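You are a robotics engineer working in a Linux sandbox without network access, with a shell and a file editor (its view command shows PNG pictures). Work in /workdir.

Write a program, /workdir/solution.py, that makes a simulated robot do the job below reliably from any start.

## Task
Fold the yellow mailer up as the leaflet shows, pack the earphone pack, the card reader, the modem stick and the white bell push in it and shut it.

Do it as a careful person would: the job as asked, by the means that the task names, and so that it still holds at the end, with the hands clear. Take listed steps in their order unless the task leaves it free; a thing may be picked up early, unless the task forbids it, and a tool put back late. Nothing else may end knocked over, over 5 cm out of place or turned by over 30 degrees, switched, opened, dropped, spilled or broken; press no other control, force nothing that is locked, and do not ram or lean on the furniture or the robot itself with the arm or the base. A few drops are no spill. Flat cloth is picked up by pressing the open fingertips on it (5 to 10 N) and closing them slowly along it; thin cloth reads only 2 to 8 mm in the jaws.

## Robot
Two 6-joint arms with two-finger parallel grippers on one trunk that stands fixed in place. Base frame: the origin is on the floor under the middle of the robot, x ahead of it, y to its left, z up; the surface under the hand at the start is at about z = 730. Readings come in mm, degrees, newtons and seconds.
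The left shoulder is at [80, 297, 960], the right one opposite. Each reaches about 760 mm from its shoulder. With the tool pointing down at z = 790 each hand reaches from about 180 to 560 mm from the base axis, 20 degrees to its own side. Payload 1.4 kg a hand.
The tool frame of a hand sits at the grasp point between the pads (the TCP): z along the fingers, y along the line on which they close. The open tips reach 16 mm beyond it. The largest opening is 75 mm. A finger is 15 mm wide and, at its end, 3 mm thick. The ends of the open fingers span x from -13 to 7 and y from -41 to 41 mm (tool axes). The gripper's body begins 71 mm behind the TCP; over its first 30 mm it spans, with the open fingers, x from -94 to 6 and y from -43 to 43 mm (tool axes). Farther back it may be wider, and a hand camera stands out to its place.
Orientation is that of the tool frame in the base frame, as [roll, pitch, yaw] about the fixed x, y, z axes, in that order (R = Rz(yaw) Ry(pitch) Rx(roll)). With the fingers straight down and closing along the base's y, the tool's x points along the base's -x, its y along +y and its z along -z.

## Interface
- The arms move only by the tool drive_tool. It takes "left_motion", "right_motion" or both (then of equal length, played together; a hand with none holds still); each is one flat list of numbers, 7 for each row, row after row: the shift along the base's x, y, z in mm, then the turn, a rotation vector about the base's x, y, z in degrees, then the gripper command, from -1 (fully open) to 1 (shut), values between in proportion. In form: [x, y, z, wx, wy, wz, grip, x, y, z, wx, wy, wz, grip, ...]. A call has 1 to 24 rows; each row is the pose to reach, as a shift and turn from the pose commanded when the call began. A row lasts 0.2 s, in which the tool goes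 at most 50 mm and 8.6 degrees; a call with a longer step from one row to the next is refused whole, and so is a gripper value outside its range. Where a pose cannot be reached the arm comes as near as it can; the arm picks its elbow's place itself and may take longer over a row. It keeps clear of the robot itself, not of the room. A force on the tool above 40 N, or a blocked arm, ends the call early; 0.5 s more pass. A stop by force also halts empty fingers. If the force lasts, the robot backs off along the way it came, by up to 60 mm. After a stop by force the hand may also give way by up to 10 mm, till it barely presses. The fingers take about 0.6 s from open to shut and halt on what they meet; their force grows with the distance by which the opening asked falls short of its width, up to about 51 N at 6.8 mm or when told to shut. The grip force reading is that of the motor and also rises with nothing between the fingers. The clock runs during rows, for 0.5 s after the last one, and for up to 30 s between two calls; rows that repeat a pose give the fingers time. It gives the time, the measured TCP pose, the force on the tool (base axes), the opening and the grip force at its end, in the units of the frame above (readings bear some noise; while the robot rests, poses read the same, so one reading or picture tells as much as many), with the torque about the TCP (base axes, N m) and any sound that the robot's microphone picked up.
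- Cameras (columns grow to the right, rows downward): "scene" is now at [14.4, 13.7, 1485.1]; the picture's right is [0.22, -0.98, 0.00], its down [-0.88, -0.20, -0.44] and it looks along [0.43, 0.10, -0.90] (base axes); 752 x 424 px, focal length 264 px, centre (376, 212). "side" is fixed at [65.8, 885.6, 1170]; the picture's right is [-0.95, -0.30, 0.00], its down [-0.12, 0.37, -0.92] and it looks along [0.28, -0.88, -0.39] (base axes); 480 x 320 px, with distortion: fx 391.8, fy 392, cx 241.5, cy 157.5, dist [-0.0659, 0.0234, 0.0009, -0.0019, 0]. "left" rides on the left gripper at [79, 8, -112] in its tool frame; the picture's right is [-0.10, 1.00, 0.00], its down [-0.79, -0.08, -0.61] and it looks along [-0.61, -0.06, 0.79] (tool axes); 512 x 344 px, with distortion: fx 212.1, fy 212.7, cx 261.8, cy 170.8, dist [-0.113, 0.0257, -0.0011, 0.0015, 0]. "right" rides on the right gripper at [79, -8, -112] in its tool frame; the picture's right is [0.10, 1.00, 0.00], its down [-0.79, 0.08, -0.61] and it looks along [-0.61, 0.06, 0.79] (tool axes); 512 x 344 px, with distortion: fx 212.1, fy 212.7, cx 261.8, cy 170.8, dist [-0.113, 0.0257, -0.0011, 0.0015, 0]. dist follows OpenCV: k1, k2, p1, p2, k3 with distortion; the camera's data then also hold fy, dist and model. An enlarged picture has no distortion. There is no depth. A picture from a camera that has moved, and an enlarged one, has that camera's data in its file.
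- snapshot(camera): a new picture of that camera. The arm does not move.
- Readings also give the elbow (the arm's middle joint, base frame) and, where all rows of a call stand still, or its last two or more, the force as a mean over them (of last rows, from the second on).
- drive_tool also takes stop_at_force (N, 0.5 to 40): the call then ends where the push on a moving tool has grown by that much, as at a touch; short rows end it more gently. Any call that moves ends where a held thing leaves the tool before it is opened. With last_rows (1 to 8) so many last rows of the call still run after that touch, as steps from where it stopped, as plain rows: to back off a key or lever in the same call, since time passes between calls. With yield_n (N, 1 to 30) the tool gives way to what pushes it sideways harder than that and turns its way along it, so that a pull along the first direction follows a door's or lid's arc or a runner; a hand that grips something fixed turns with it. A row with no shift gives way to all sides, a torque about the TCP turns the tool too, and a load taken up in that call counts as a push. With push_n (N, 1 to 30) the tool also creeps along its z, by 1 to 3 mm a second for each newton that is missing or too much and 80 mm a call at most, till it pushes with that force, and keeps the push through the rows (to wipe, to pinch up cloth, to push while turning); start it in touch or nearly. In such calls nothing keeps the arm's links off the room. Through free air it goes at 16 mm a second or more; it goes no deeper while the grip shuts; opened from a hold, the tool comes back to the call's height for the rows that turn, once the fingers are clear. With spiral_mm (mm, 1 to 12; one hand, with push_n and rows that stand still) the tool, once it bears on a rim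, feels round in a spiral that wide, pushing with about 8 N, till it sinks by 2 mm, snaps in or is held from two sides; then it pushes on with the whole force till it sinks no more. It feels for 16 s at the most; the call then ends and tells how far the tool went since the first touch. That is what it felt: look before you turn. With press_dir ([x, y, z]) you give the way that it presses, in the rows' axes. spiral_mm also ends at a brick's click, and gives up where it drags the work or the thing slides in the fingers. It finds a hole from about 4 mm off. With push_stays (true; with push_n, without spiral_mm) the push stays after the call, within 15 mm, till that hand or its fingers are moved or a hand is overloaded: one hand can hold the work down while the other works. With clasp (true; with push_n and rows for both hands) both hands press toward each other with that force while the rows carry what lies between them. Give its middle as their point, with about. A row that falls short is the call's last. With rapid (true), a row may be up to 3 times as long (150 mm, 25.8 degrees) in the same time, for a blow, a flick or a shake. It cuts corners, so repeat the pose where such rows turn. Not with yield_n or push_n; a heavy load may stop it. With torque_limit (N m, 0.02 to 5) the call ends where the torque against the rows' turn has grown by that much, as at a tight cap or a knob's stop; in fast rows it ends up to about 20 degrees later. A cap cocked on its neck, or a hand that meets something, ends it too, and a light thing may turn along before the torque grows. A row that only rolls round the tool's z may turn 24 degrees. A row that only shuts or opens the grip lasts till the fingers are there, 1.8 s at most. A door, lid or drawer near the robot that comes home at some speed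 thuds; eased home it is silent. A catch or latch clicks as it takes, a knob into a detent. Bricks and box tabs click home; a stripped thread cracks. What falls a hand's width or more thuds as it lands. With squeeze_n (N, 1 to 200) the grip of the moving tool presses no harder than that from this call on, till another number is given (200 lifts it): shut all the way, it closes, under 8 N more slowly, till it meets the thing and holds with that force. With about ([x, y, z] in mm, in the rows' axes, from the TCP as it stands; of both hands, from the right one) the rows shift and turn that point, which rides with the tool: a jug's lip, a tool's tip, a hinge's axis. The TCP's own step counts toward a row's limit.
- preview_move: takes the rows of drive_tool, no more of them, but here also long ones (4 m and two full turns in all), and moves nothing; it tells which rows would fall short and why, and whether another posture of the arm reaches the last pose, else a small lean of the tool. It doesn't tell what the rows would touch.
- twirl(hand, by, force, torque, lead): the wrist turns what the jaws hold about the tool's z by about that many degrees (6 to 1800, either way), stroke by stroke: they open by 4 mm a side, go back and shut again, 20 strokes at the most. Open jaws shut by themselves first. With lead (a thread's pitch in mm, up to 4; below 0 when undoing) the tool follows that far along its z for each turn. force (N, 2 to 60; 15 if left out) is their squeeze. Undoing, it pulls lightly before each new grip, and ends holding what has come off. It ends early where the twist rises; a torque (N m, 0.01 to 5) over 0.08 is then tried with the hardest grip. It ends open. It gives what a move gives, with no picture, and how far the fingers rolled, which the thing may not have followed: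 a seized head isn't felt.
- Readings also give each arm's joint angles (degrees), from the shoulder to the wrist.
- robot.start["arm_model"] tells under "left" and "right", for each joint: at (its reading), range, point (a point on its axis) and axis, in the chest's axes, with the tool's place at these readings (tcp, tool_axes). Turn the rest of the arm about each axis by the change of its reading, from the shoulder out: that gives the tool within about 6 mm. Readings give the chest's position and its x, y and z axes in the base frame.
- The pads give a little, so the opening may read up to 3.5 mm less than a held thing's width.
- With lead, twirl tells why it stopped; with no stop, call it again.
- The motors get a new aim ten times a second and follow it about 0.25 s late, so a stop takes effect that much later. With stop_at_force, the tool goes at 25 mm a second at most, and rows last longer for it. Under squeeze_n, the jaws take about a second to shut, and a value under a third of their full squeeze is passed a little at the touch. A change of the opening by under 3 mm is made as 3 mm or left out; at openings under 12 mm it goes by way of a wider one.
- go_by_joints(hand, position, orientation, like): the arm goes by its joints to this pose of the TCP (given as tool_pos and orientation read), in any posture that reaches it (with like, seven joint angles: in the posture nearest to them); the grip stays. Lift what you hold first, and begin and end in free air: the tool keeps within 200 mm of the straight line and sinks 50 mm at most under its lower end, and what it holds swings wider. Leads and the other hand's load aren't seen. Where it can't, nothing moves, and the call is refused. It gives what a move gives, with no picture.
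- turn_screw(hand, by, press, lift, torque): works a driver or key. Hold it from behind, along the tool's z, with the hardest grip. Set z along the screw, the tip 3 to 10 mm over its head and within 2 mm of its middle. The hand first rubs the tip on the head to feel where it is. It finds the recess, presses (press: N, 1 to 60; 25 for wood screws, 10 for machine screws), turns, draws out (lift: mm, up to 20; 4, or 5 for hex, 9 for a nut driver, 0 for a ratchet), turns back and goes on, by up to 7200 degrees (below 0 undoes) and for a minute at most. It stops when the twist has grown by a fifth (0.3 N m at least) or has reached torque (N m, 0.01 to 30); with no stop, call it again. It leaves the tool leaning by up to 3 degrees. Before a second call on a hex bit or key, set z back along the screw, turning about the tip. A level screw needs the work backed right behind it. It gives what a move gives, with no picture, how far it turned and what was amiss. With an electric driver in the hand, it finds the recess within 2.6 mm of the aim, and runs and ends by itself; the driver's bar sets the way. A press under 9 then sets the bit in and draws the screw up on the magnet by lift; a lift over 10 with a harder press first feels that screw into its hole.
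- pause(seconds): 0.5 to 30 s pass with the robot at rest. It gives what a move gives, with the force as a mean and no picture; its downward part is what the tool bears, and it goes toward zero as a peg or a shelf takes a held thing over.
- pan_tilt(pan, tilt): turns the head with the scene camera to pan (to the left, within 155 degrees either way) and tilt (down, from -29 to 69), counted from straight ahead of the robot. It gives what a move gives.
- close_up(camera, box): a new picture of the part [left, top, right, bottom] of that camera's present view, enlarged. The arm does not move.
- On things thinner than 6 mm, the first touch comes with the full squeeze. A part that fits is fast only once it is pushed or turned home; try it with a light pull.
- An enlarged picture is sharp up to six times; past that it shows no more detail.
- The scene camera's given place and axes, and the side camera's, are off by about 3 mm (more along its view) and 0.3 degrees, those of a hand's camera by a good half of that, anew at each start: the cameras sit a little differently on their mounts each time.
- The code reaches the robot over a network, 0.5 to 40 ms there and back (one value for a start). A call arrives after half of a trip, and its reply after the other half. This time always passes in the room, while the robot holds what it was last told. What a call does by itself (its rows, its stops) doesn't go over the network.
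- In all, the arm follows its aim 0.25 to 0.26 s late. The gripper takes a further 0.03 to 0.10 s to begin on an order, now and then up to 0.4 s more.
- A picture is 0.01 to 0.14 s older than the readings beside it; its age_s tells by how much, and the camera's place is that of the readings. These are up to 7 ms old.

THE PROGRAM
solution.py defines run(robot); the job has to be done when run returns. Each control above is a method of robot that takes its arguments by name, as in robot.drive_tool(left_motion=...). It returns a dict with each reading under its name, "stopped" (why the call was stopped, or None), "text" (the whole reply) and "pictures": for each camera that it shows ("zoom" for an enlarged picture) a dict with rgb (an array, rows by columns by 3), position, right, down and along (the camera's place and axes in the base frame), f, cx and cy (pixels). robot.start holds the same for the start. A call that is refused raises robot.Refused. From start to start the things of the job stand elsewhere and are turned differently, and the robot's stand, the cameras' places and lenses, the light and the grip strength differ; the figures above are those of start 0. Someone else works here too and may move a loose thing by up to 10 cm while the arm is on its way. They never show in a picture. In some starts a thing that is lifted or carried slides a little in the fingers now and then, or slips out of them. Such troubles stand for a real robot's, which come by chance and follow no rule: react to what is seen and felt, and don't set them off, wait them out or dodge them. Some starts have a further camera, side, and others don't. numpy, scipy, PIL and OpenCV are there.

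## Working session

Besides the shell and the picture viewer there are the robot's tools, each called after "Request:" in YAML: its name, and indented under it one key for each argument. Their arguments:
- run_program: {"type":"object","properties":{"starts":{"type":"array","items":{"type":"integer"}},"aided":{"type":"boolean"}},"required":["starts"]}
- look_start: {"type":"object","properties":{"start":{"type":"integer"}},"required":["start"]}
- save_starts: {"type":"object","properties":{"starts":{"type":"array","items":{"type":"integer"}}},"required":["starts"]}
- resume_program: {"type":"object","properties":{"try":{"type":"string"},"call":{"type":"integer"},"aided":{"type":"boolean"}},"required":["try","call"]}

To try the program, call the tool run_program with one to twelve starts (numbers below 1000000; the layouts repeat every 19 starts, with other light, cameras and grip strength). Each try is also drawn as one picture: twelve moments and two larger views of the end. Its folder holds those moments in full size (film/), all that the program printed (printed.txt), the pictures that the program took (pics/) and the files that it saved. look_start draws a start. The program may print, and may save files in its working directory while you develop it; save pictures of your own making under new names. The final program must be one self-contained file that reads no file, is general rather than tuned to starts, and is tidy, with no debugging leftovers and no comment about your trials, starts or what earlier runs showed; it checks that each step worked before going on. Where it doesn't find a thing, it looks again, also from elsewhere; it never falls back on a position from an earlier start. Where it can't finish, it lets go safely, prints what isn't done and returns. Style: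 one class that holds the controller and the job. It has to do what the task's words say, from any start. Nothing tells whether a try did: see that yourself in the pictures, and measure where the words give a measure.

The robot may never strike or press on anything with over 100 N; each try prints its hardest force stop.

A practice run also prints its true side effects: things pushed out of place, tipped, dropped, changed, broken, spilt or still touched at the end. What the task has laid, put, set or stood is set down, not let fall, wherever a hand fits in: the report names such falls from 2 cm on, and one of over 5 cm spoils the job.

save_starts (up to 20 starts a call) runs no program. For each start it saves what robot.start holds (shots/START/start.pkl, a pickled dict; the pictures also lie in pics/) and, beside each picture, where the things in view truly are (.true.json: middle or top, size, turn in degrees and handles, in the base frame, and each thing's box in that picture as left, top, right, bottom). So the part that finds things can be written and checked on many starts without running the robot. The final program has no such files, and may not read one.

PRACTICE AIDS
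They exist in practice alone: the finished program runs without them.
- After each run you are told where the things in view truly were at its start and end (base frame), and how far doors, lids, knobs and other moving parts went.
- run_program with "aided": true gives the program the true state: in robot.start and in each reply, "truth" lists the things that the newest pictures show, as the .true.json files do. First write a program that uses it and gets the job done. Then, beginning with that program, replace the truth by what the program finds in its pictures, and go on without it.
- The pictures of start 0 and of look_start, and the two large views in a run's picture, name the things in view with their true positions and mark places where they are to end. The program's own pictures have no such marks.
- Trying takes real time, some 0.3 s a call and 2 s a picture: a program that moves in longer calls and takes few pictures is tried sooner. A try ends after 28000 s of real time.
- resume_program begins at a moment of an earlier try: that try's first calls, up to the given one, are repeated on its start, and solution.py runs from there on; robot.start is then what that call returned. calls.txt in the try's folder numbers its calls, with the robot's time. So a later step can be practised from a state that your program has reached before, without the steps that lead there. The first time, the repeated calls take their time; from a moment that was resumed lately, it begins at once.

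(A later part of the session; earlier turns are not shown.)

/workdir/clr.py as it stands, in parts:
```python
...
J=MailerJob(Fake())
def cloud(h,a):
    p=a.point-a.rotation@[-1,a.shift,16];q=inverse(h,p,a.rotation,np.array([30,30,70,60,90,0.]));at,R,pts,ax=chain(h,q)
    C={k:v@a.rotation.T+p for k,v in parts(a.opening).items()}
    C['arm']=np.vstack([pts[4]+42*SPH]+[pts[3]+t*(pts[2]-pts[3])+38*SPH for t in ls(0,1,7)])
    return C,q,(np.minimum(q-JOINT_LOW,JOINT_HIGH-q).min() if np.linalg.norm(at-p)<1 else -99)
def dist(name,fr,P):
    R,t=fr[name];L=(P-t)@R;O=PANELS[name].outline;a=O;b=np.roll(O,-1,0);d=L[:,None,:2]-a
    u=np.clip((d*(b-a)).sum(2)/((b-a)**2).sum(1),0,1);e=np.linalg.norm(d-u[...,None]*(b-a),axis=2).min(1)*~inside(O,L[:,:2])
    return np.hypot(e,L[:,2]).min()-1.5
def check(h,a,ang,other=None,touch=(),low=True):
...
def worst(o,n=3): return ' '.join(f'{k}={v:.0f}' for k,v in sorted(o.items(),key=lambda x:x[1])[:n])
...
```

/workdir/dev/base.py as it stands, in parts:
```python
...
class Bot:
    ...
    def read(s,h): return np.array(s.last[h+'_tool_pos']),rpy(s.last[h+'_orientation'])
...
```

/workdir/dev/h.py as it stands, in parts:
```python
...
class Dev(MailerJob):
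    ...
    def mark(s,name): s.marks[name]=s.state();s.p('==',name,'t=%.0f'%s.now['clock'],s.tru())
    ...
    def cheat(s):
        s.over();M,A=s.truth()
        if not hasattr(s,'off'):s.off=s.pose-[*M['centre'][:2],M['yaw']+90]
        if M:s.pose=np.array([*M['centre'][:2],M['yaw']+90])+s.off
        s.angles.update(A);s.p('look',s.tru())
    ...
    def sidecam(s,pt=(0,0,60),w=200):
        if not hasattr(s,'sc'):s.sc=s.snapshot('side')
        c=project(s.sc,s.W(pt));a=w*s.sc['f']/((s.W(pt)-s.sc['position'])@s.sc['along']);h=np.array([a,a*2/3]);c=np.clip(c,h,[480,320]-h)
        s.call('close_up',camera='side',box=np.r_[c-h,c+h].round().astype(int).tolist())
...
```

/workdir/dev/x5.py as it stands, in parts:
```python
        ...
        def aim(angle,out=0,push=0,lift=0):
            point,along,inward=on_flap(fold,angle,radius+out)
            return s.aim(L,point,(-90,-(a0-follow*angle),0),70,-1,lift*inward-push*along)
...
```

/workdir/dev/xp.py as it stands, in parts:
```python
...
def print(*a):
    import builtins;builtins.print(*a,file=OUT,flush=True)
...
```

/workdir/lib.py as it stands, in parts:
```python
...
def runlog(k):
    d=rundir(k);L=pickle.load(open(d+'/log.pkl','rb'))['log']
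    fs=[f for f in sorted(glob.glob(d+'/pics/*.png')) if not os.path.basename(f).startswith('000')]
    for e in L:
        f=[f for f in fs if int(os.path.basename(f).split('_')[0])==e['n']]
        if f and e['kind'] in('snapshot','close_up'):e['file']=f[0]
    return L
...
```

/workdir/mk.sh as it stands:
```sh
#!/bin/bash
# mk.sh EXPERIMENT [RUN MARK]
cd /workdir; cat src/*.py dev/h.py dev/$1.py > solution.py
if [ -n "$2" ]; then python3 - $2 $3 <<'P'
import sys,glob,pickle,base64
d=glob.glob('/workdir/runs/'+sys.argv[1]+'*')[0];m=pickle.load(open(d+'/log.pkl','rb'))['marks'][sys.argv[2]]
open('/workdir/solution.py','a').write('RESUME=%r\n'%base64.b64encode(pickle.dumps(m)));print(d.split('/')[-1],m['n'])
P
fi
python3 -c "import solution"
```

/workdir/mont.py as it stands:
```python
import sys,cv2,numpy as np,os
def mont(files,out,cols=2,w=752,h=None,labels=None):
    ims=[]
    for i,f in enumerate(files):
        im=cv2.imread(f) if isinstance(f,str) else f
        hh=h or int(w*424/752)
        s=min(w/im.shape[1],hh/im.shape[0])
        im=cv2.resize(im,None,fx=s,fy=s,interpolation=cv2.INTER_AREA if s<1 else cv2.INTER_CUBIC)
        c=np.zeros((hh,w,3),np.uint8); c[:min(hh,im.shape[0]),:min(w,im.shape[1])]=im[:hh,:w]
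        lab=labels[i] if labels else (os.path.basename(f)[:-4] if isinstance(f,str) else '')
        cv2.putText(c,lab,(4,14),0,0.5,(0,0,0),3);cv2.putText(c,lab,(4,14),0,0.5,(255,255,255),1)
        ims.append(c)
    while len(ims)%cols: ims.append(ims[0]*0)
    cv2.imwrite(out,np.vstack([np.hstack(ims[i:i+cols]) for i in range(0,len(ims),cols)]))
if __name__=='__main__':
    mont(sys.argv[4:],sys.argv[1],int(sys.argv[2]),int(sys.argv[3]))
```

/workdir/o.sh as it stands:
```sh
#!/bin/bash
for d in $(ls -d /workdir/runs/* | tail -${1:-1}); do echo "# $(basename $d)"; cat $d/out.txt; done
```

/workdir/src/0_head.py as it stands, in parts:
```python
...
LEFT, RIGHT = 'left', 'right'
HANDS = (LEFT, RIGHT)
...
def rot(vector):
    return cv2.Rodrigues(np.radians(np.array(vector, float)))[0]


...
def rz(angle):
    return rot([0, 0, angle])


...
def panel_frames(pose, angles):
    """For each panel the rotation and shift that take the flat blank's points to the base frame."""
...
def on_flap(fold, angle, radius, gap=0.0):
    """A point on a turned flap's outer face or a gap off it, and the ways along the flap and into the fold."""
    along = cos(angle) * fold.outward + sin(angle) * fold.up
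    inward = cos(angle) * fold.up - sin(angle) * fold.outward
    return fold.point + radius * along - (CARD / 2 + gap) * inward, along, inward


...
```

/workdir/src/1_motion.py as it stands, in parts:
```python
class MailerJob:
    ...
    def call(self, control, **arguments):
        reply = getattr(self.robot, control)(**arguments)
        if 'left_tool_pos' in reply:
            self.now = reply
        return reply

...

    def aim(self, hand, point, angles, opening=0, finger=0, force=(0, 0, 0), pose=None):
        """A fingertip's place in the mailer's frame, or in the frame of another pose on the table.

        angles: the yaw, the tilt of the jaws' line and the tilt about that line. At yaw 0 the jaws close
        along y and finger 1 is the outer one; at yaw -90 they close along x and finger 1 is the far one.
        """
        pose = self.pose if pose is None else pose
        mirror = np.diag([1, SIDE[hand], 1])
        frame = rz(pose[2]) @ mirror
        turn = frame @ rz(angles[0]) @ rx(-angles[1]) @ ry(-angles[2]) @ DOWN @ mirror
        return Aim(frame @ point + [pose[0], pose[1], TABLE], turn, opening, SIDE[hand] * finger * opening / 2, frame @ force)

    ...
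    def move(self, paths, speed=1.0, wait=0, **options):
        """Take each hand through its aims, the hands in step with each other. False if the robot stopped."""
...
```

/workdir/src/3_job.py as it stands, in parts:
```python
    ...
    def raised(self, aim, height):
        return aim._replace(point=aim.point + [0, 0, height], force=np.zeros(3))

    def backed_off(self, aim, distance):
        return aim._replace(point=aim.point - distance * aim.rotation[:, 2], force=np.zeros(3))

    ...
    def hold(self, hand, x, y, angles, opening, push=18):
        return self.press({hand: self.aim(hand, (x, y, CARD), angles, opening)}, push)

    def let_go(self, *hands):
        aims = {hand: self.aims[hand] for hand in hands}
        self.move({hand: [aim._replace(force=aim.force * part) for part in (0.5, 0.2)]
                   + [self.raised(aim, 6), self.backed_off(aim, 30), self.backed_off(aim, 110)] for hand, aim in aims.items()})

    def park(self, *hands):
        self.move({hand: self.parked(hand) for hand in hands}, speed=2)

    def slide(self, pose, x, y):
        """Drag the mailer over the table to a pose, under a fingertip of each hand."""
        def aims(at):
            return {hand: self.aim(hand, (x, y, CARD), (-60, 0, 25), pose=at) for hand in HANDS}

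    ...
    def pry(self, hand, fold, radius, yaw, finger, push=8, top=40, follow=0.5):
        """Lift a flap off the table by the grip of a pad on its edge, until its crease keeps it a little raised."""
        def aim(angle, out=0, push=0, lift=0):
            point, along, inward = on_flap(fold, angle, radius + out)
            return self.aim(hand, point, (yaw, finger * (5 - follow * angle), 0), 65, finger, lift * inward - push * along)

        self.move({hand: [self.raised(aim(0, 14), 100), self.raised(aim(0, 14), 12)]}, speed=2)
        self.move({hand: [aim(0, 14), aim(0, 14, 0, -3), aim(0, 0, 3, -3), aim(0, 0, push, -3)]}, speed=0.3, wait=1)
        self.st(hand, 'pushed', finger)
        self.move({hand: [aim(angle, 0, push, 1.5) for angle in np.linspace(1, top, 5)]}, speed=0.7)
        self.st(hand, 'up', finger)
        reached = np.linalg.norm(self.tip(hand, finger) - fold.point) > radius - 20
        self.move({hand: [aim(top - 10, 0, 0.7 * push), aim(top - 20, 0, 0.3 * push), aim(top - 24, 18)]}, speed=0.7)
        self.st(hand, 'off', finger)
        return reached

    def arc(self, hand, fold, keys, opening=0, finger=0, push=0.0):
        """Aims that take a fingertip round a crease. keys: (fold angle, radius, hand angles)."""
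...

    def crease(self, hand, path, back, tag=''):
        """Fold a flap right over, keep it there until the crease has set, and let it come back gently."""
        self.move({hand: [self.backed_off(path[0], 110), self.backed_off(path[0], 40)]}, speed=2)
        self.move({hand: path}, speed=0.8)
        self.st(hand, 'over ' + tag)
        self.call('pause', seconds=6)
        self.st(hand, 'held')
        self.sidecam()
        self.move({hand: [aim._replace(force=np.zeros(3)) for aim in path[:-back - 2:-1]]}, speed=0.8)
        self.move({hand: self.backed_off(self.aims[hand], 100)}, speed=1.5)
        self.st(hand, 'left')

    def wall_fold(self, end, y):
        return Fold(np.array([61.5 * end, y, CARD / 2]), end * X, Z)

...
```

```bash
cd /workdir && cat dev/x4.py; echo ------; cat dev/x5.py; echo -----; cat dev/xp.py; echo ----; cat clr.py; echo ----; cat d1.py; echo ----; cat lib.py; cat pv.py
```

```text
def experiment(s):
    L,R=LEFT,RIGHT
    s.hold(R,108,30,(-90,12,35),0,20);s.st(R,'hold')
    f=Fold(np.array([61.5,72,1.5]),-X,Z)
    if not s.pry(L,f,185.8,-90,-1):return
    s.sidecam();s.mark('pried')
    B=20
    def hook(t,a,h,push,o=45,out=0):
        p,al,inw=on_flap(f,t,185.8+out);A=s.aim(L,p,(-90,-a,B),o,-1,inw*push/2-push*al);return A._replace(point=A.point+h*A.rotation[:,2])
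    s.move({L:[hook(12,16,16,0,out=22),hook(6,16,16,0,out=22),hook(6,16,16,0),hook(7,16,16,3)]},speed=.7);s.st(L,'hook',-1)
    s.move({L:[hook(t,16-t/8,16+t/7,3*min(1,(90-t)/30)) for t in(15,27,40,55,70,85)]});s.st(L,'swung',-1);s.sidecam((0,0,100));s.mark('swung')
    g=Fold(np.array([61.5,62,1.5]),-X,Z)
    def grip(phi,t,o=0,push=0):
        hinge=on_flap(g,phi,123,-1.5)[0];p,al,inw=on_flap(Fold(hinge,-X,Z),t,34,-1.5)
        return s.aim(L,p,(-90,t-90,B),o,force=(0,0,-push))
    s.move({L:grip(85,85,20)});s.move({L:grip(85,85,0)},wait=3);s.st(L,'pinched')
    s.let_go(R);s.park(R);s.st(L,'alone');s.sidecam((0,0,100));s.mark('pinched')
    s.move({L:[grip(p,90,0,2) for p in(70,55,40)]});s.st(L,'half');s.sidecam()
    s.move({L:[grip(p,90,0,3) for p in(25,12,0)]});s.st(L,'down');s.sidecam();s.mark('down')
    s.move({L:[grip(0,t,0,4) for t in(100,112)]});s.st(L,'112');s.sidecam()
    s.move({L:[grip(0,t,0,2) for t in(90,62)]});s.st(L,'back')
    s.move({L:grip(0,62,30)},wait=2);s.move({L:s.backed_off(s.aims[L],70)});s.park(L);s.cheat();s.sidecam();s.mark('front')
------
def experiment(s):
    L,R=RIGHT,LEFT
    s.hold(R,35,10,(-90,15,35),0,26)
    fold=s.wall_fold(-1,62);radius=62.8
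    for N,a0,follow in((6,5,.5),(9,5,.5),(13,5,.5),(13,3.5,1),(17,3.5,1)):
        def aim(angle,out=0,push=0,lift=0):
            point,along,inward=on_flap(fold,angle,radius+out)
            return s.aim(L,point,(-90,-(a0-follow*angle),0),70,-1,lift*inward-push*along)
        s.move({L:[s.raised(aim(0,14),60),s.raised(aim(0,14),12)]},speed=2)
        s.move({L:[aim(0,14),aim(0,14,0,-3),aim(0,0,3,-3),aim(0,0,N,-3)]},speed=.3,wait=1);o=[]
        for t,f in((1,0),(3,1.5),(5,2.5),(7,3.5),(9,4),(12,4.5),(16,4.5),(21,4.5),(27,4.5),(34,4.5)):
            s.move({L:aim(t,0,N,f)});A=s.truth()[1].get('front',0);o.append('%.1f(%.0f)'%(A,s.tip(L,-1)[2]))
            if np.linalg.norm(s.tip(L,-1)-fold.point)<radius-20:break
        s.p(N,a0,follow,*o);s.move({L:s.raised(aim(t),20)})
        if A>15:break
-----
TH={'left':np.array([0.33,0.29,0.65,-2.79,-0.14,-0.82,-5.88,2.42,1.49,2.71,-0.08,-4.94,0.53,-0.61,-0.01]),
    'right':np.array([-0.25,2.99,-1.76,2.38,-0.38,-0.41,4.33,-0.17,-2.37,-2.17,-0.53,-2.55,0.08,-1.68,-0.01])}
def corr(h,q):
    p,R,pts,axs=chain(h,q);k=np.pi/180;th=TH[h]
    J=np.vstack([np.cross(axs,p-pts).T*k,axs.T]);x=J@th[:6]
    x[:3]+=th[6:9]+R@th[9:12]+np.cross(th[12:],p-pts[0])*k;x[3:]+=th[12:]
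    return x
class X(Bot):
    pose=np.array([389,-10,-1.6]);qq={'left':None,'right':None}
    def P(s,h,pt,Rb,o=0,f=0,tip=None,F=None):
        tip=np.array([-1,f*o/2,16.]) if tip is None else np.array(tip)
        B=rz(s.pose[2]);R=B@Rb;p=B@np.array(pt,float)+[*s.pose[:2],TABLE]-R@tip
        q,e=ik(h,p,R,s.q(h))
        if e>1 or margin(q).min()<0:print('  !! reach',h,pt,q,e)
        x=corr(h,q)
        p,R=p-x[:3],rot(-x[3:])@R
        if F is not None:
            q=ik(h,p,R,q)[0];_,_,pts,axs=chain(h,q)
            p,R=chain(h,q+np.degrees(np.cross(axs,p+R@tip-pts)@(B@F)/1000/[80,75,80,20,20,20]))[:2]
        return (p,R,1-2*o/75)
    def tip(s,h,f=0,cmd=False):
        p,R=s.cmd[h][:2] if cmd else s.read(h);x=corr(h,s.q(h));R=rot(x[3:])@R
        return rz(-s.pose[2])@(p+x[:3]+R@[-1,f*s.last[h+'_opening']/2,16]-[*s.pose[:2],TABLE])
    def W(s,pt): return rz(s.pose[2])@np.array(pt,float)+[*s.pose[:2],TABLE]
    def tru(s):
        T=s.log[-1]['truth'] or [];o=''
        for t in T:
            if t['name']=='yellow mailer':o+=f"M{[int(c) for c in t['centre']]},{t['yaw']+90:.0f},t{t['tilt']} "
        for t in T:
            if 'now' in t and abs(t['now'])>0.5:o+=''.join(w[0] for w in t['name'].split()[2:])+t['name'][-2]+f"={t['now']:.0f} "
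        return o
    def st(s,h,tag='',f=0):
        print(s.n,tag,h[0],s.tip(h,f),'F',(rz(-s.pose[2])@s.last[h+'_contact_force']).round().astype(int),s.tru(),s.last.get('sound',''))
    def relocate(s):
        for t in s.log[-1]['truth']:
            if t['name']=='yellow mailer':s.pose=np.array([*t['centre'][:2],t['yaw']+89.5])
    def over(s,w=600): return s.zoom_at('scene',s.W([40,0,30]),w)
    def side(s,pt,w=300): return s.zoom_at('side',s.W(pt),w)
OUT=open('out.txt','w') if __name__!='__main__' else None
def print(*a):
    import builtins;builtins.print(*a,file=OUT,flush=True)
def resumed(robot):
    b=X(robot);b.n=RESUME[0];b.cmd={h:[np.array(c[0]),np.array(c[1]),c[2]] for h,c in RESUME[1].items()}
    b.cams={'scene':b.snap('scene'),'side':b.snap('side')};b.relocate();return b
def sind(a):return np.sin(np.radians(a))
def cosd(a):return np.cos(np.radians(a))
----
from lib import *
from scipy.spatial import cKDTree
def grid(xs,ys,hs): return np.array([[x,y,16-h] for x in xs for y in ys for h in hs],float)
ls=np.linspace
def parts(o):
    tip=[];root=[]
    for s in(1,-1):
        for h in range(0,63,6):
            (tip if h<=42 else root).append(grid(ls(-7-.75*h,5,2+h//12),[s*o/2,s*(o/2+3+.37*h)],[h]))
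        root.append(grid(ls(-90,6,9),s*ls(o/2,o/2+28,3),[68,84]));root.append(grid([-70],s*ls(o/2,o/2+28,3),[62]));root.append(grid(ls(-90,6,9),s*ls(o/2-40,o/2,3),[76]))
    body=[grid(ls(-94,6,9),ls(-43,43,8),[87,102])]+[np.array([[-44+29*cos(a),29*sin(a),16-h] for a in range(0,360,40)]) for h in range(110,220,15)]
    return dict(tip=np.vstack(tip),root=np.vstack(root),body=np.vstack(body),cam=np.vstack([grid([64,94],[-22,0,22],[113,143]),grid(ls(-10,60,6),[0],[135])]))
SPH=np.array([[cos(a)*cos(b),sin(a)*cos(b),sin(b)] for a in range(0,360,45) for b in(-60,-20,20,60)])
J=MailerJob(Fake())
def cloud(h,a):
    p=a.point-a.rotation@[-1,a.shift,16];q=inverse(h,p,a.rotation,np.array([30,30,70,60,90,0.]));at,R,pts,ax=chain(h,q)
    C={k:v@a.rotation.T+p for k,v in parts(a.opening).items()}
    C['arm']=np.vstack([pts[4]+42*SPH]+[pts[3]+t*(pts[2]-pts[3])+38*SPH for t in ls(0,1,7)])
    return C,q,(np.minimum(q-JOINT_LOW,JOINT_HIGH-q).min() if np.linalg.norm(at-p)<1 else -99)
def dist(name,fr,P):
    R,t=fr[name];L=(P-t)@R;O=PANELS[name].outline;a=O;b=np.roll(O,-1,0);d=L[:,None,:2]-a
    u=np.clip((d*(b-a)).sum(2)/((b-a)**2).sum(1),0,1);e=np.linalg.norm(d-u[...,None]*(b-a),axis=2).min(1)*~inside(O,L[:,:2])
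    return np.hypot(e,L[:,2]).min()-1.5
def check(h,a,ang,other=None,touch=(),low=True):
    C,q,m=cloud(h,a);fr=panel_frames(J.pose,ang);o={'jl':m}
    for k,P in C.items():
        for n in PANELS:
            if not(k=='tip' and any(t in n for t in touch)) and (k!='tip' or fr[n][0][2,2]<.999):o[k+'/'+n]=dist(n,fr,P)
        if k!='tip':o[k+'/table']=P[:,2].min()-TABLE
        o[k+'/slab']=np.hypot(np.maximum(P[:,0]-165,0),np.maximum(np.abs(P[:,2]-838)-38,0)).min()-15
    if other is not None:
        D=np.vstack(list(cloud(OTHER[h],other)[0].values()));o['hands']=cKDTree(D).query(np.vstack(list(C.values())))[0].min()-20
    return o
def worst(o,n=3): return ' '.join(f'{k}={v:.0f}' for k,v in sorted(o.items(),key=lambda x:x[1])[:n])
def path(h,items,other=None,touch=()):
    o={}
    for a,ang in items:
        for k,v in check(h,a,ang,other,touch).items():o[k]=min(o.get(k,999),v)
    return o
def on(name,ang,xy,off=0):
    """point on a panel, in the mailer's frame; off>0 is beyond the outer face"""
    R,t=panel_frames([0,0,0],ang)[name];return R@[*xy,-1.5-off]+t-[0,0,TABLE]
def search(fun,opts,n=6):
    R=[(min(o.values()),x,worst(o)) for x in opts for o in [fun(x)]]
    for r in sorted(R,key=lambda r:-r[0])[:n]:print('  ',r[1],r[2])
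import itertools
prod=itertools.product
----
from clr import *
J.pose=np.array([360,0,0.]);hold=J.aim(RIGHT,(0,195,3),(-90,0,35),75)
def show(P,keys,name,W,touch,lag=0,rest=0):
    A=np.linspace(keys[0][0],keys[-1][0],len(P))
    print(name);print('  in',worst(path(LEFT,[(J.backed_off(P[0],d),{**W,name:rest}) for d in(0,20,40,70,110)],hold)))
    for a,t in list(zip(P,A))[::2]+[(P[-1],A[-1])]:
        w={**W,name:max(rest,min(140,t-lag))};print('  %.0f'%t,worst(check(LEFT,a,w,hold,touch)),'| tip %.0f'%dist(touch[0],panel_frames(J.pose,w),cloud(LEFT,a)[0]['tip']))
k=[(25,62,(-90,-14,20)),(60,50,(-90,-12,20)),(146,48,(-90,-5,20))]
show(J.arc(LEFT,J.wall_fold(-1,55),k,35,-1),k,'front',{'back':35},['front'],0,55)
k=[(22,180,(-90,12,40)),(45,160,(-90,12,40)),(90,150,(-90,8,40)),(144,150,(-90,5,40))]
show(J.arc(LEFT,J.wall_fold(1,104),k,40,1),k,'back',{'front':84},['left wing'],0,35)
W={'front':84,'back':84}
k=[(-28,45,(-90,0,35)),(70,42,(-90,0,35)),(155,42,(-90,0,15))]
show(J.arc(LEFT,J.ear_fold(-1,84,42),k),k,'left front ear',W,['left front ear'],-8)
k=[(-25,45,(-90,-10,60)),(40,45,(-90,-15,55)),(155,42,(-90,-20,10))]
show(J.arc(LEFT,J.ear_fold(1,84,40),k),k,'left back ear',{**W,'left front ear':84},['left back ear'],-8)
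----
import glob,os,sys,json,pickle
exec(''.join(open(f).read() for f in sorted(glob.glob('/workdir/src/*.py'))))
np.set_printoptions(precision=1,suppress=True,linewidth=200)
from mont import mont
def load(f):
    f=f[:-4] if f.endswith('.png') else f
    p=json.load(open(f+'.json'));p['rgb']=cv2.imread(f+'.png')[:,:,::-1].copy();return MailerJob.with_colours(p)
def rundir(k): return sorted(glob.glob('/workdir/runs/*'))[-1] if k=='-' else glob.glob('/workdir/runs/'+k+'*')[0]
def runlog(k):
    d=rundir(k);L=pickle.load(open(d+'/log.pkl','rb'))['log']
    fs=[f for f in sorted(glob.glob(d+'/pics/*.png')) if not os.path.basename(f).startswith('000')]
    for e in L:
        f=[f for f in fs if int(os.path.basename(f).split('_')[0])==e['n']]
        if f and e['kind'] in('snapshot','close_up'):e['file']=f[0]
    return L
class Fake:
    def __init__(s,k=6): s.start=pickle.load(open(f'/workdir/shots/{k}/start.pkl','rb'))
import sys,glob,os
from mont import mont
d=sorted(glob.glob('/workdir/runs/*'))[-1] if sys.argv[1]=='-' else glob.glob('/workdir/runs/'+sys.argv[1]+'*')[0]
fs=[f for f in sorted(glob.glob(d+'/pics/*.png')) if not os.path.basename(f).startswith('000')]
if len(sys.argv)>4: fs=eval('fs['+sys.argv[4]+']') if ':' in sys.argv[4] else [fs[int(i)] for i in sys.argv[4].split(',')]
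w=int(sys.argv[3]);mont(fs,'/workdir/v/a.png',int(sys.argv[2]),w,int(w*.64));print(d,len(fs))
```

View /workdir/start0/pics/000_scene.png

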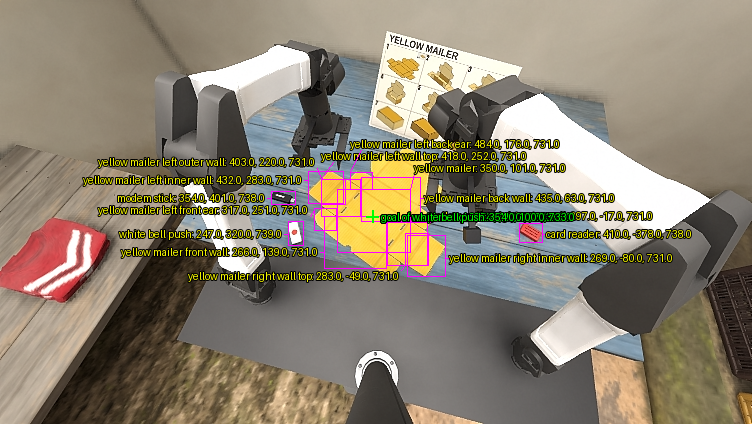

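```bash
cd /workdir
cat > d2.py <<'E'
from clr import *
J.pose=np.array([292,0,0.]);hold=J.aim(RIGHT,(30,-20,3),(-90,0,40),0)
f=J.wall_fold(1,113)
print('pry')
for t in(0,20,40):
    p,al,inw=on_flap(f,t,167+(14 if t==0 else 0));a=J.aim(LEFT,p,(-70,5-t/2,0),65,1);print(t,worst(check(LEFT,a,{'back':t},hold,['left wing'])),cloud(LEFT,a)[1])
print('stick')
for ang in((0,55,0),(0,62,0),(0,55,20),(0,62,20)):
  print(ang)
  for t,r in((1,150),(20,150),(50,150),(95,150)):
    p,al,inw=on_flap(J.wall_fold(1,112),t,r);a=J.aim(LEFT,p,ang,0)
    b=t
    while dist('left wing',panel_frames(J.pose,{'back':b}),cloud(LEFT,a)[0]['tip'])<0.5 or b<t+1:b+=1
    print('  ',t,'lid',b,worst(check(LEFT,a,{'back':b},hold,['left wing'])),cloud(LEFT,a)[1])
for b in(60,80,100):print('holder vs lid',b,worst(check(RIGHT,hold,{'back':b},None,['base'])))
E
python3 d2.py
```

```text
pry
0 jl=8 root/flap=43 root/table=46 [ 26.2  80.7  26.3  76.5  86.4 -43.9]
20 tip/lid=12 tip/flap=17 jl=31 [ 30.1  56.   63.4  57.4  93.8 -40. ]
40 tip/lid=10 tip/flap=13 hands=14 [ 35.   41.   81.4  48.8 102.2 -35.9]
stick
(0, 55, 0)
   1 lid 17 root/left wing=0 root/table=13 body/table=17 [ 4.5 70.3 66.6 36.6 35.3  7.9]
   20 lid 31 root/left wing=10 tip/lid=32 jl=33 [ 4.6 61.7 72.  39.8 35.3  8. ]
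   50 lid 57 root/left wing=14 tip/lid=25 jl=33 [ 5.1 44.9 88.1 39.7 35.3  8.8]
   95 lid 98 tip/lid=21 root/left wing=22 jl=34 [  6.8  20.3 119.7  30.4  35.6  11.7]
(0, 62, 0)
   1 lid 16 root/left wing=2 root/table=3 body/table=5 [ 3.2 73.2 65.5 35.4 28.2  6.8]
   20 lid 32 root/left wing=7 jl=26 tip/lid=34 [ 3.2 64.1 71.9 37.9 28.2  6.9]
   50 lid 57 root/left wing=14 tip/lid=25 jl=26 [ 3.6 47.1 89.1 37.2 28.2  7.6]
   95 lid 98 root/left wing=20 tip/lid=22 jl=26 [  4.8  22.9 121.3  27.   28.4  10.1]
(0, 55, 20)
   1 lid 18 root/left wing=-1 root/table=9 body/table=13 [  4.8  55.8 104.2 -17.   42.4  32.1]
   20 lid 37 root/left wing=-0 body/left wing=34 tip/lid=38 [  4.9  46.2 108.4 -11.6  42.5  32.2]
   50 lid 61 root/left wing=5 tip/lid=30 jl=41 [  5.5  29.2 120.   -6.7  42.8  32.9]
   95 lid 101 root/left wing=18 tip/lid=23 jl=30 [  7.8   3.7 145.1  -8.3  44.3  35.5]
(0, 62, 20)
   1 lid 8 root/table=-0 body/table=2 root/left wing=8 [  3.2  59.5 104.3 -25.2  36.   37.1]
   20 lid 36 root/left wing=-0 jl=34 body/left wing=38 [  3.3  49.5 109.4 -20.4  36.   37.2]
   50 lid 61 root/left wing=8 tip/lid=31 jl=34 [  3.7  32.3 122.2 -16.3  36.3  37.7]
   95 lid 102 root/left wing=17 tip/lid=24 jl=27 [  5.2   7.8 148.2 -19.3  37.3  39.6]
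holder vs lid 60 root/back=19 cam/right back ear=20 body/back=20
holder vs lid 80 body/lid=-1 root/back=-0 body/back=0
holder vs lid 100 root/lid=-1 arm/lid=-1 body/lid=-1
```

```bash
cd /workdir && python3 - <<'E'
import re
s=open('src/1_motion.py').read()
s=s.replace("force=(0, 0, 0), pose=None):","force=(0, 0, 0), pose=None, tilt=np.eye(3)):")
s=s.replace("turn = frame @ rz(angles[0])","turn = frame @ tilt @ rz(angles[0])")
open('src/1_motion.py','w').write(s)
s=open('src/3_job.py').read()
old=s[s.index("        def aim(angle, out=0, push=0, lift=0):"):s.index("        self.move({hand: [self.raised(aim(0, 14), 100)")]
new='''        def aim(angle, out=0, push=0, lift=0):
            point, _, inward = on_flap(fold, angle, radius)
            axis = np.cross(fold.outward, fold.up)
            normal = rot(axis * angle) @ rz(yaw) @ (finger * Y)
            return self.aim(hand, point + out * normal, (yaw, finger * 5, 0), 65, finger, lift * inward - push * normal,
                            tilt=rot(axis * angle * follow))

'''
s=s.replace(old,new)
s=s.replace("def crease(self, hand, path, back, tag=''):","def crease(self, hand, path, back, tag='', seconds=6):")
s=s.replace("self.call('pause', seconds=6)","self.call('pause', seconds=seconds)")
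open('src/3_job.py','w').write(s)
E
cat > dev/x6.py <<'E'
def goto(s,pose,x=10,y=70):
    for k in range(4):
        d=pose-s.pose
        if np.abs(d*[1,.6,3]).max()<9:break
        s.slide(np.array(pose,float),x,y);s.park(*HANDS);s.cheat()
def experiment(s):
    L,R=LEFT,RIGHT
    s.park(*HANDS);s.cheat()
    goto(s,np.array([292,30,10.]));s.mark('slid')
    s.hold(R,-15,-10,(-90,0,40),50,22);s.st(R,'hold')
    if not s.pry(L,s.wall_fold(1,113),167,-70,1,push=10):return
    s.move({L:s.backed_off(s.aims[L],50)});s.sidecam((100,0,50));s.mark('pried')
    st=(0,55,0)
    P=[s.aim(L,(205,150,2),st),s.aim(L,(205,127,2),st)]+s.arc(L,s.wall_fold(1,118),[(12,146,st),(40,150,st)])+s.arc(L,s.wall_fold(1,112),[(55,150,st),(92,150,st)])
    s.crease(L,P,3,'lid',2);s.let_go(R);s.park(*HANDS);s.cheat();s.mark('lid')
E
./mk.sh x6 012 cal
```

```text
012_start6 31
```

Request:
resume_program:
  try: "012_start6"
  call: 31
  aided: true

```text
start 6: the program ran to its end; ended at 102 s after 49 calls; force stops 1, the hardest at 40 N; side effects: none; picture: runs/024_start6/film.png
truly, at the start (base frame, mm): yellow mailer middle [389.0, -10.0, 731.0], turned -91.0 degrees; earphone pack middle [549.0, -370.0, 738.0], turned 3.0 degrees; yellow mailer inside top [393.0, -11.0, 733.0], turned -91.0 degrees; card reader middle [543.0, -234.0, 738.0], turned -74.0 degrees; modem stick middle [475.0, 277.0, 738.0], turned 90.0 degrees; white bell push middle [624.0, 239.0, 739.0], turned 139.0 degrees; yellow mailer right wall top middle [384.0, -175.0, 731.0], turned to 0.0 degrees (shut 90.0, open 0.0); yellow mailer right inner wall middle [384.0, -210.0, 731.0], turned to 0.0 degrees (shut 90.0, open 0.0); yellow mailer right outer wall middle [385.0, -140.0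, 731.0], turned to 0.0 degrees (shut 90.0, open 0.0); yellow mailer right front ear middle [294.0, -130.0, 731.0], turned to -0.0 degrees (shut 90.0, open 0.0); yellow mailer right back ear middle [477.0, -135.0, 731.0], turned to 0.0 degrees (shut 90.0, open 0.0); yellow mailer front wall middle [296.0, -8.0, 731.0], turned to 0.0 degrees (shut 90.0, open 0.0); yellow mailer back wall middle [482.0, -13.0, 731.0], turned to -0.0 degrees (shut 90.0, open 0.0); yellow mailer right lid wing middle [571.0, -126.0, 731.0], turned to 0.0 degrees (shut 90.0, open 0.0); yellow mailer lid middle [573.0, -15.0, 731.0], turned to -0.0 degrees (shut 90.0, open 0.0); yellow mailer left front ear middle [300.0, 114.0, 731.0], turned to -0.0 degrees (shut 90.0, open 0.0)
truly, at the end (base frame, mm): yellow mailer middle [304.0, 37.0, 731.0], turned -82.0 degrees; earphone pack middle [549.0, -370.0, 738.0], turned 3.0 degrees; yellow mailer inside top [308.0, 38.0, 733.0], turned -82.0 degrees; card reader middle [543.0, -234.0, 738.0], turned -74.0 degrees; modem stick middle [483.0, 238.0, 738.0], turned 92.0 degrees; white bell push middle [624.0, 239.0, 739.0], turned 139.0 degrees; yellow mailer left inner wall middle [278.0, 235.0, 732.0], turned to -0.0 degrees (shut 90.0, open 0.0); yellow mailer left wall top middle [282.0, 201.0, 732.0], turned to -0.0 degrees (shut 90.0, open 0.0); yellow mailer left outer wall middle [287.0, 166.0, 732.0], turned to 0.0 degrees (shut 90.0, open 0.0); yellow mailer right inner wall middle [330.0, -160.0, 732.0], turned to -0.0 degrees (shut 90.0, open 0.0); yellow mailer left back ear middle [379.0, 171.0, 732.0], turned to 0.0 degrees (shut 90.0, open 0.0); yellow mailer left front ear middle [197.0, 147.0, 732.0], turned to 0.0 degrees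 (shut 90.0, open 0.0); yellow mailer right wall top middle [325.0, -126.0, 732.0], turned to -0.0 degrees (shut 90.0, open 0.0); yellow mailer left lid wing middle [470.0, 168.0, 755.0], turned to 26.1 degrees (shut 90.0, open 0.0); yellow mailer right front ear middle [229.0, -96.0, 732.0], turned to 0.0 degrees (shut 90.0, open 0.0); yellow mailer right outer wall middle [321.0, -91.0, 732.0], turned to 0.0 degrees (shut 90.0, open 0.0)
truly, parts that move: yellow mailer right wall top turns from 90 (shut) to 0 (open) degrees: 0 at the start, 0 to 0 on the way, -0 at the end; yellow mailer right inner wall turns from 90 (shut) to 0 (open) degrees: 0 at the start, 0 to 0 on the way, -0 at the end; yellow mailer right outer wall turns from 90 (shut) to 0 (open) degrees: 0 at the start, 0 to 0 on the way, 0 at the end; yellow mailer right front ear turns from 90 (shut) to 0 (open) degrees: -0 at the start, -0 to -0 on the way, 0 at the end; yellow mailer right back ear turns from 90 (shut) to 0 (open) degrees: 0 at the start, 0 to 0 on the way, 0 at the end; yellow mailer front wall turns from 90 (shut) to 0 (open) degrees: 0 at the start, 0 to 0.1 on the way, 0.1 at the end; yellow mailer back wall turns from 90 (shut) to 0 (open) degrees: -0 at the start, -0 to 7.4 on the way, -0 at the end; yellow mailer right lid wing turns from 90 (shut) to 0 (open) degrees: 0 at the start, 0 to 0 on the way, 0 at the end
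```

```bash
cd /workdir && ./o.sh; python3 pv.py - 3 500 :
```

```text
# 024_start6
33 look M[389, -10, 731],-1,t0 
40 look M[319, 27, 732],5,t0 
47 look M[302, 32, 732],8,t0 
51 STOP stopped in row 9 (right hand): the force on the tool passed its limit at 40 N (the readings are from after the stop); the commanded pose is now the measured one []
54 look M[302, 32, 732],8,t0 
61 look M[302, 32, 732],8,t0 
61 == slid t=70 M[302, 32, 732],8,t0 
64 hold r [-25.3 -10.3  -0.8] F [-2  6 32] o50 M[303, 37, 731],8,t0 
66 pushed l [227.7 115.1   3.1] F [1 5 9] o65 M[303, 37, 731],8,t0 
67 up l [185.2 115.4  96.4] F [9 0 2] o65 M[303, 37, 731],8,t0 llwi=6 li=45 ba=7
68 off l [234.2 123.1  50.1] F [-2 -1  0] o65 M[303, 37, 731],8,t0 llwi=1 li=16
71 == pried t=86 M[303, 37, 731],8,t0 llwi=1 li=16
73 over lid l [ 54.  116.8 144.4] F [ 6  2 -2] o0 M[304, 37, 731],8,t0 
74 held l [ 54.  116.8 144.4] F [ 4  2 -1] o0 M[304, 37, 731],8,t0 
77 left l [146.2 197.6 176.4] F [-5 -3 -1] o0 M[304, 37, 731],8,t0 
80 look M[304, 37, 731],8,t0 llwi=26
80 == lid t=102 M[304, 37, 731],8,t0 llwi=26
80 end t=102 real=155
/workdir/runs/024_start6 9
```

View /workdir/v/a.png

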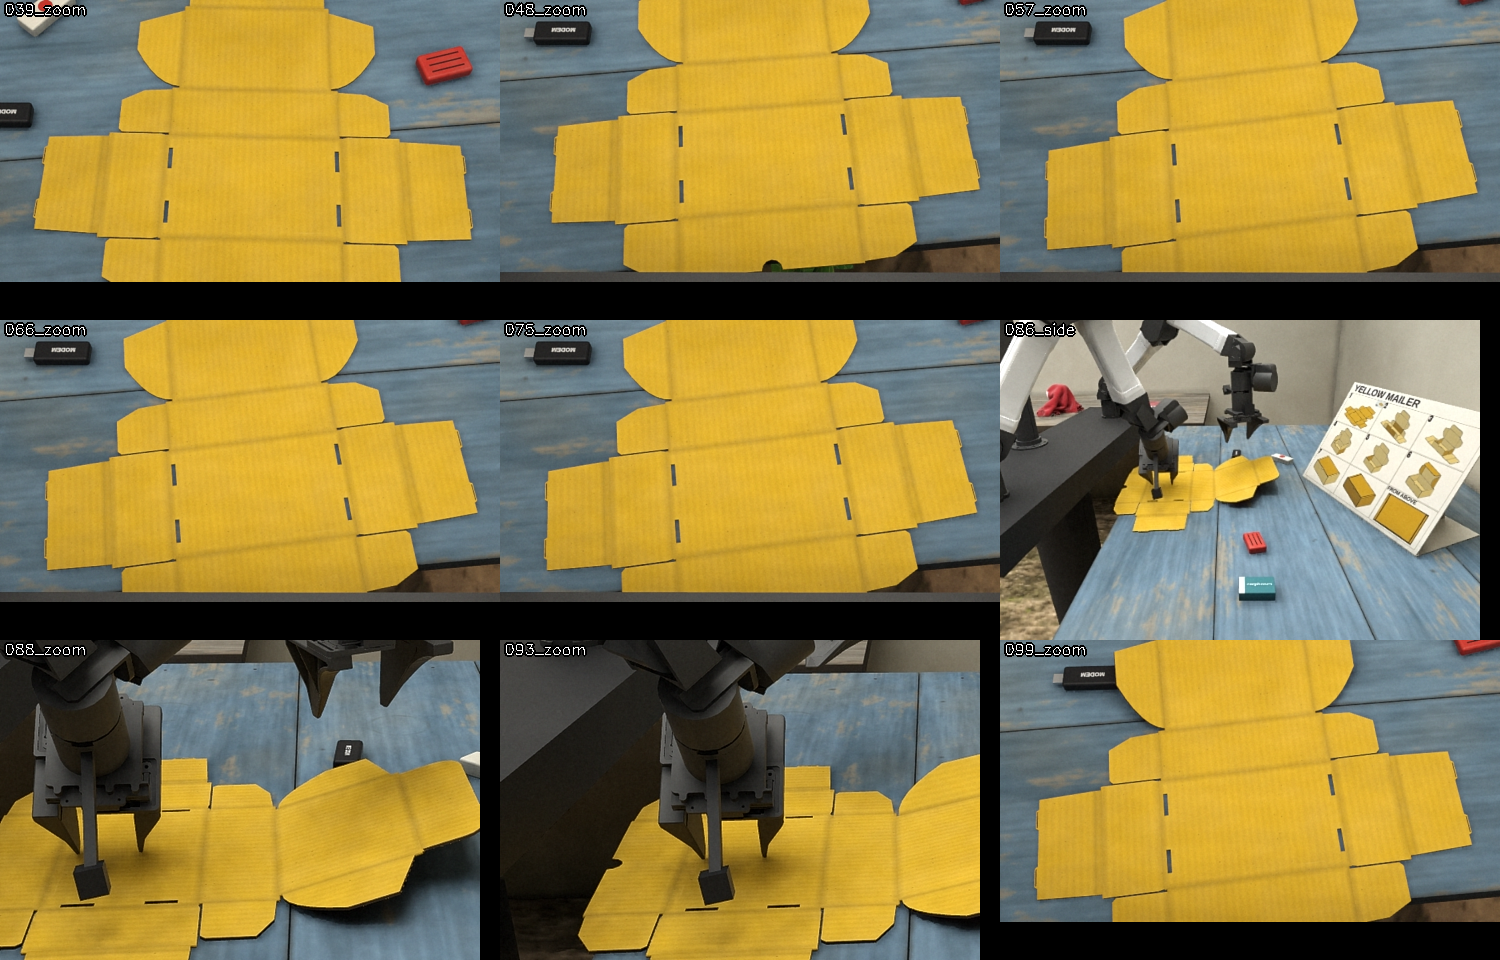

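```bash
cd /workdir && python3 - <<'E'
from lib import *
for e in runlog('024'):
    if e['n'] in(47,66,67,68,70,71,73,74,76,77,80): print(e['n'],e['kind'],[(t['name'][14:],t.get('now')) for t in e['truth'] or [] if 'now' in t])
E
```

```text
47 close_up [('left inner wall', -0.0), ('left wall top', 0.0), ('right inner wall', -0.0), ('left outer wall', 0.0), ('left back ear', 0.0), ('right wall top', -0.0), ('left front ear', 0.0), ('left lid wing', 0.0), ('right outer wall', 0.0), ('right front ear', 0.0)]
66 drive_tool [('left lid wing', -0.0), ('front wall', 0.1), ('lid', -0.0), ('left back ear', 0.0), ('back wall', 0.0), ('tuck flap', 0.0), ('right outer wall', 0.0), ('left outer wall', 0.0), ('right front ear', 0.0), ('left front ear', 0.0)]
67 drive_tool [('left lid wing', 6.0), ('front wall', 0.1), ('lid', 44.8), ('back wall', 7.4), ('left back ear', 0.0), ('tuck flap', 0.0), ('right outer wall', 0.0), ('left outer wall', 0.0), ('right front ear', 0.0), ('left front ear', 0.0)]
68 drive_tool [('left lid wing', 1.3), ('front wall', 0.1), ('back wall', -0.0), ('lid', 16.3), ('tuck flap', 0.0), ('left back ear', 0.0), ('right outer wall', 0.0), ('left outer wall', 0.0), ('right front ear', 0.0), ('left front ear', 0.0)]
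70 snapshot [('front wall', 0.1), ('left lid wing', 1.3), ('back wall', -0.0), ('right outer wall', 0.0), ('left outer wall', 0.0), ('lid', 16.3), ('tuck flap', 0.0), ('right front ear', 0.0), ('left front ear', 0.0), ('left back ear', 0.0)]
71 close_up [('front wall', 0.1), ('left lid wing', 1.3), ('back wall', -0.0), ('right outer wall', 0.0), ('left outer wall', 0.0), ('lid', 16.3), ('tuck flap', 0.0), ('right front ear', 0.0), ('left front ear', 0.0), ('left back ear', 0.0)]
73 drive_tool [('front wall', 0.1), ('back wall', -0.0), ('right outer wall', 0.0), ('left outer wall', 0.0), ('right front ear', 0.0), ('left front ear', 0.0), ('left back ear', 0.0), ('right back ear', 0.0), ('right wall top', -0.0), ('left wall top', -0.0)]
74 pause [('front wall', 0.1), ('back wall', -0.0), ('right outer wall', 0.0), ('left outer wall', 0.0), ('right front ear', 0.0), ('left front ear', 0.0), ('left back ear', 0.0), ('right back ear', 0.0), ('right wall top', -0.0), ('left wall top', -0.0)]
76 drive_tool [('front wall', 0.1), ('left lid wing', 26.1), ('back wall', -0.0), ('right outer wall', 0.0), ('left back ear', 0.0), ('left outer wall', 0.0), ('right front ear', 0.0), ('left front ear', 0.0), ('right back ear', 0.0), ('right wall top', -0.0)]
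77 drive_tool [('front wall', 0.1), ('back wall', -0.0), ('right outer wall', 0.0), ('left outer wall', 0.0), ('right front ear', 0.0), ('left front ear', 0.0), ('right back ear', 0.0), ('right wall top', -0.0), ('left back ear', 0.0), ('left wall top', -0.0)]
80 close_up [('left inner wall', -0.0), ('left wall top', -0.0), ('left outer wall', 0.0), ('right inner wall', -0.0), ('left back ear', 0.0), ('left front ear', 0.0), ('right wall top', -0.0), ('left lid wing', 26.1), ('right front ear', 0.0), ('right outer wall', 0.0)]
```

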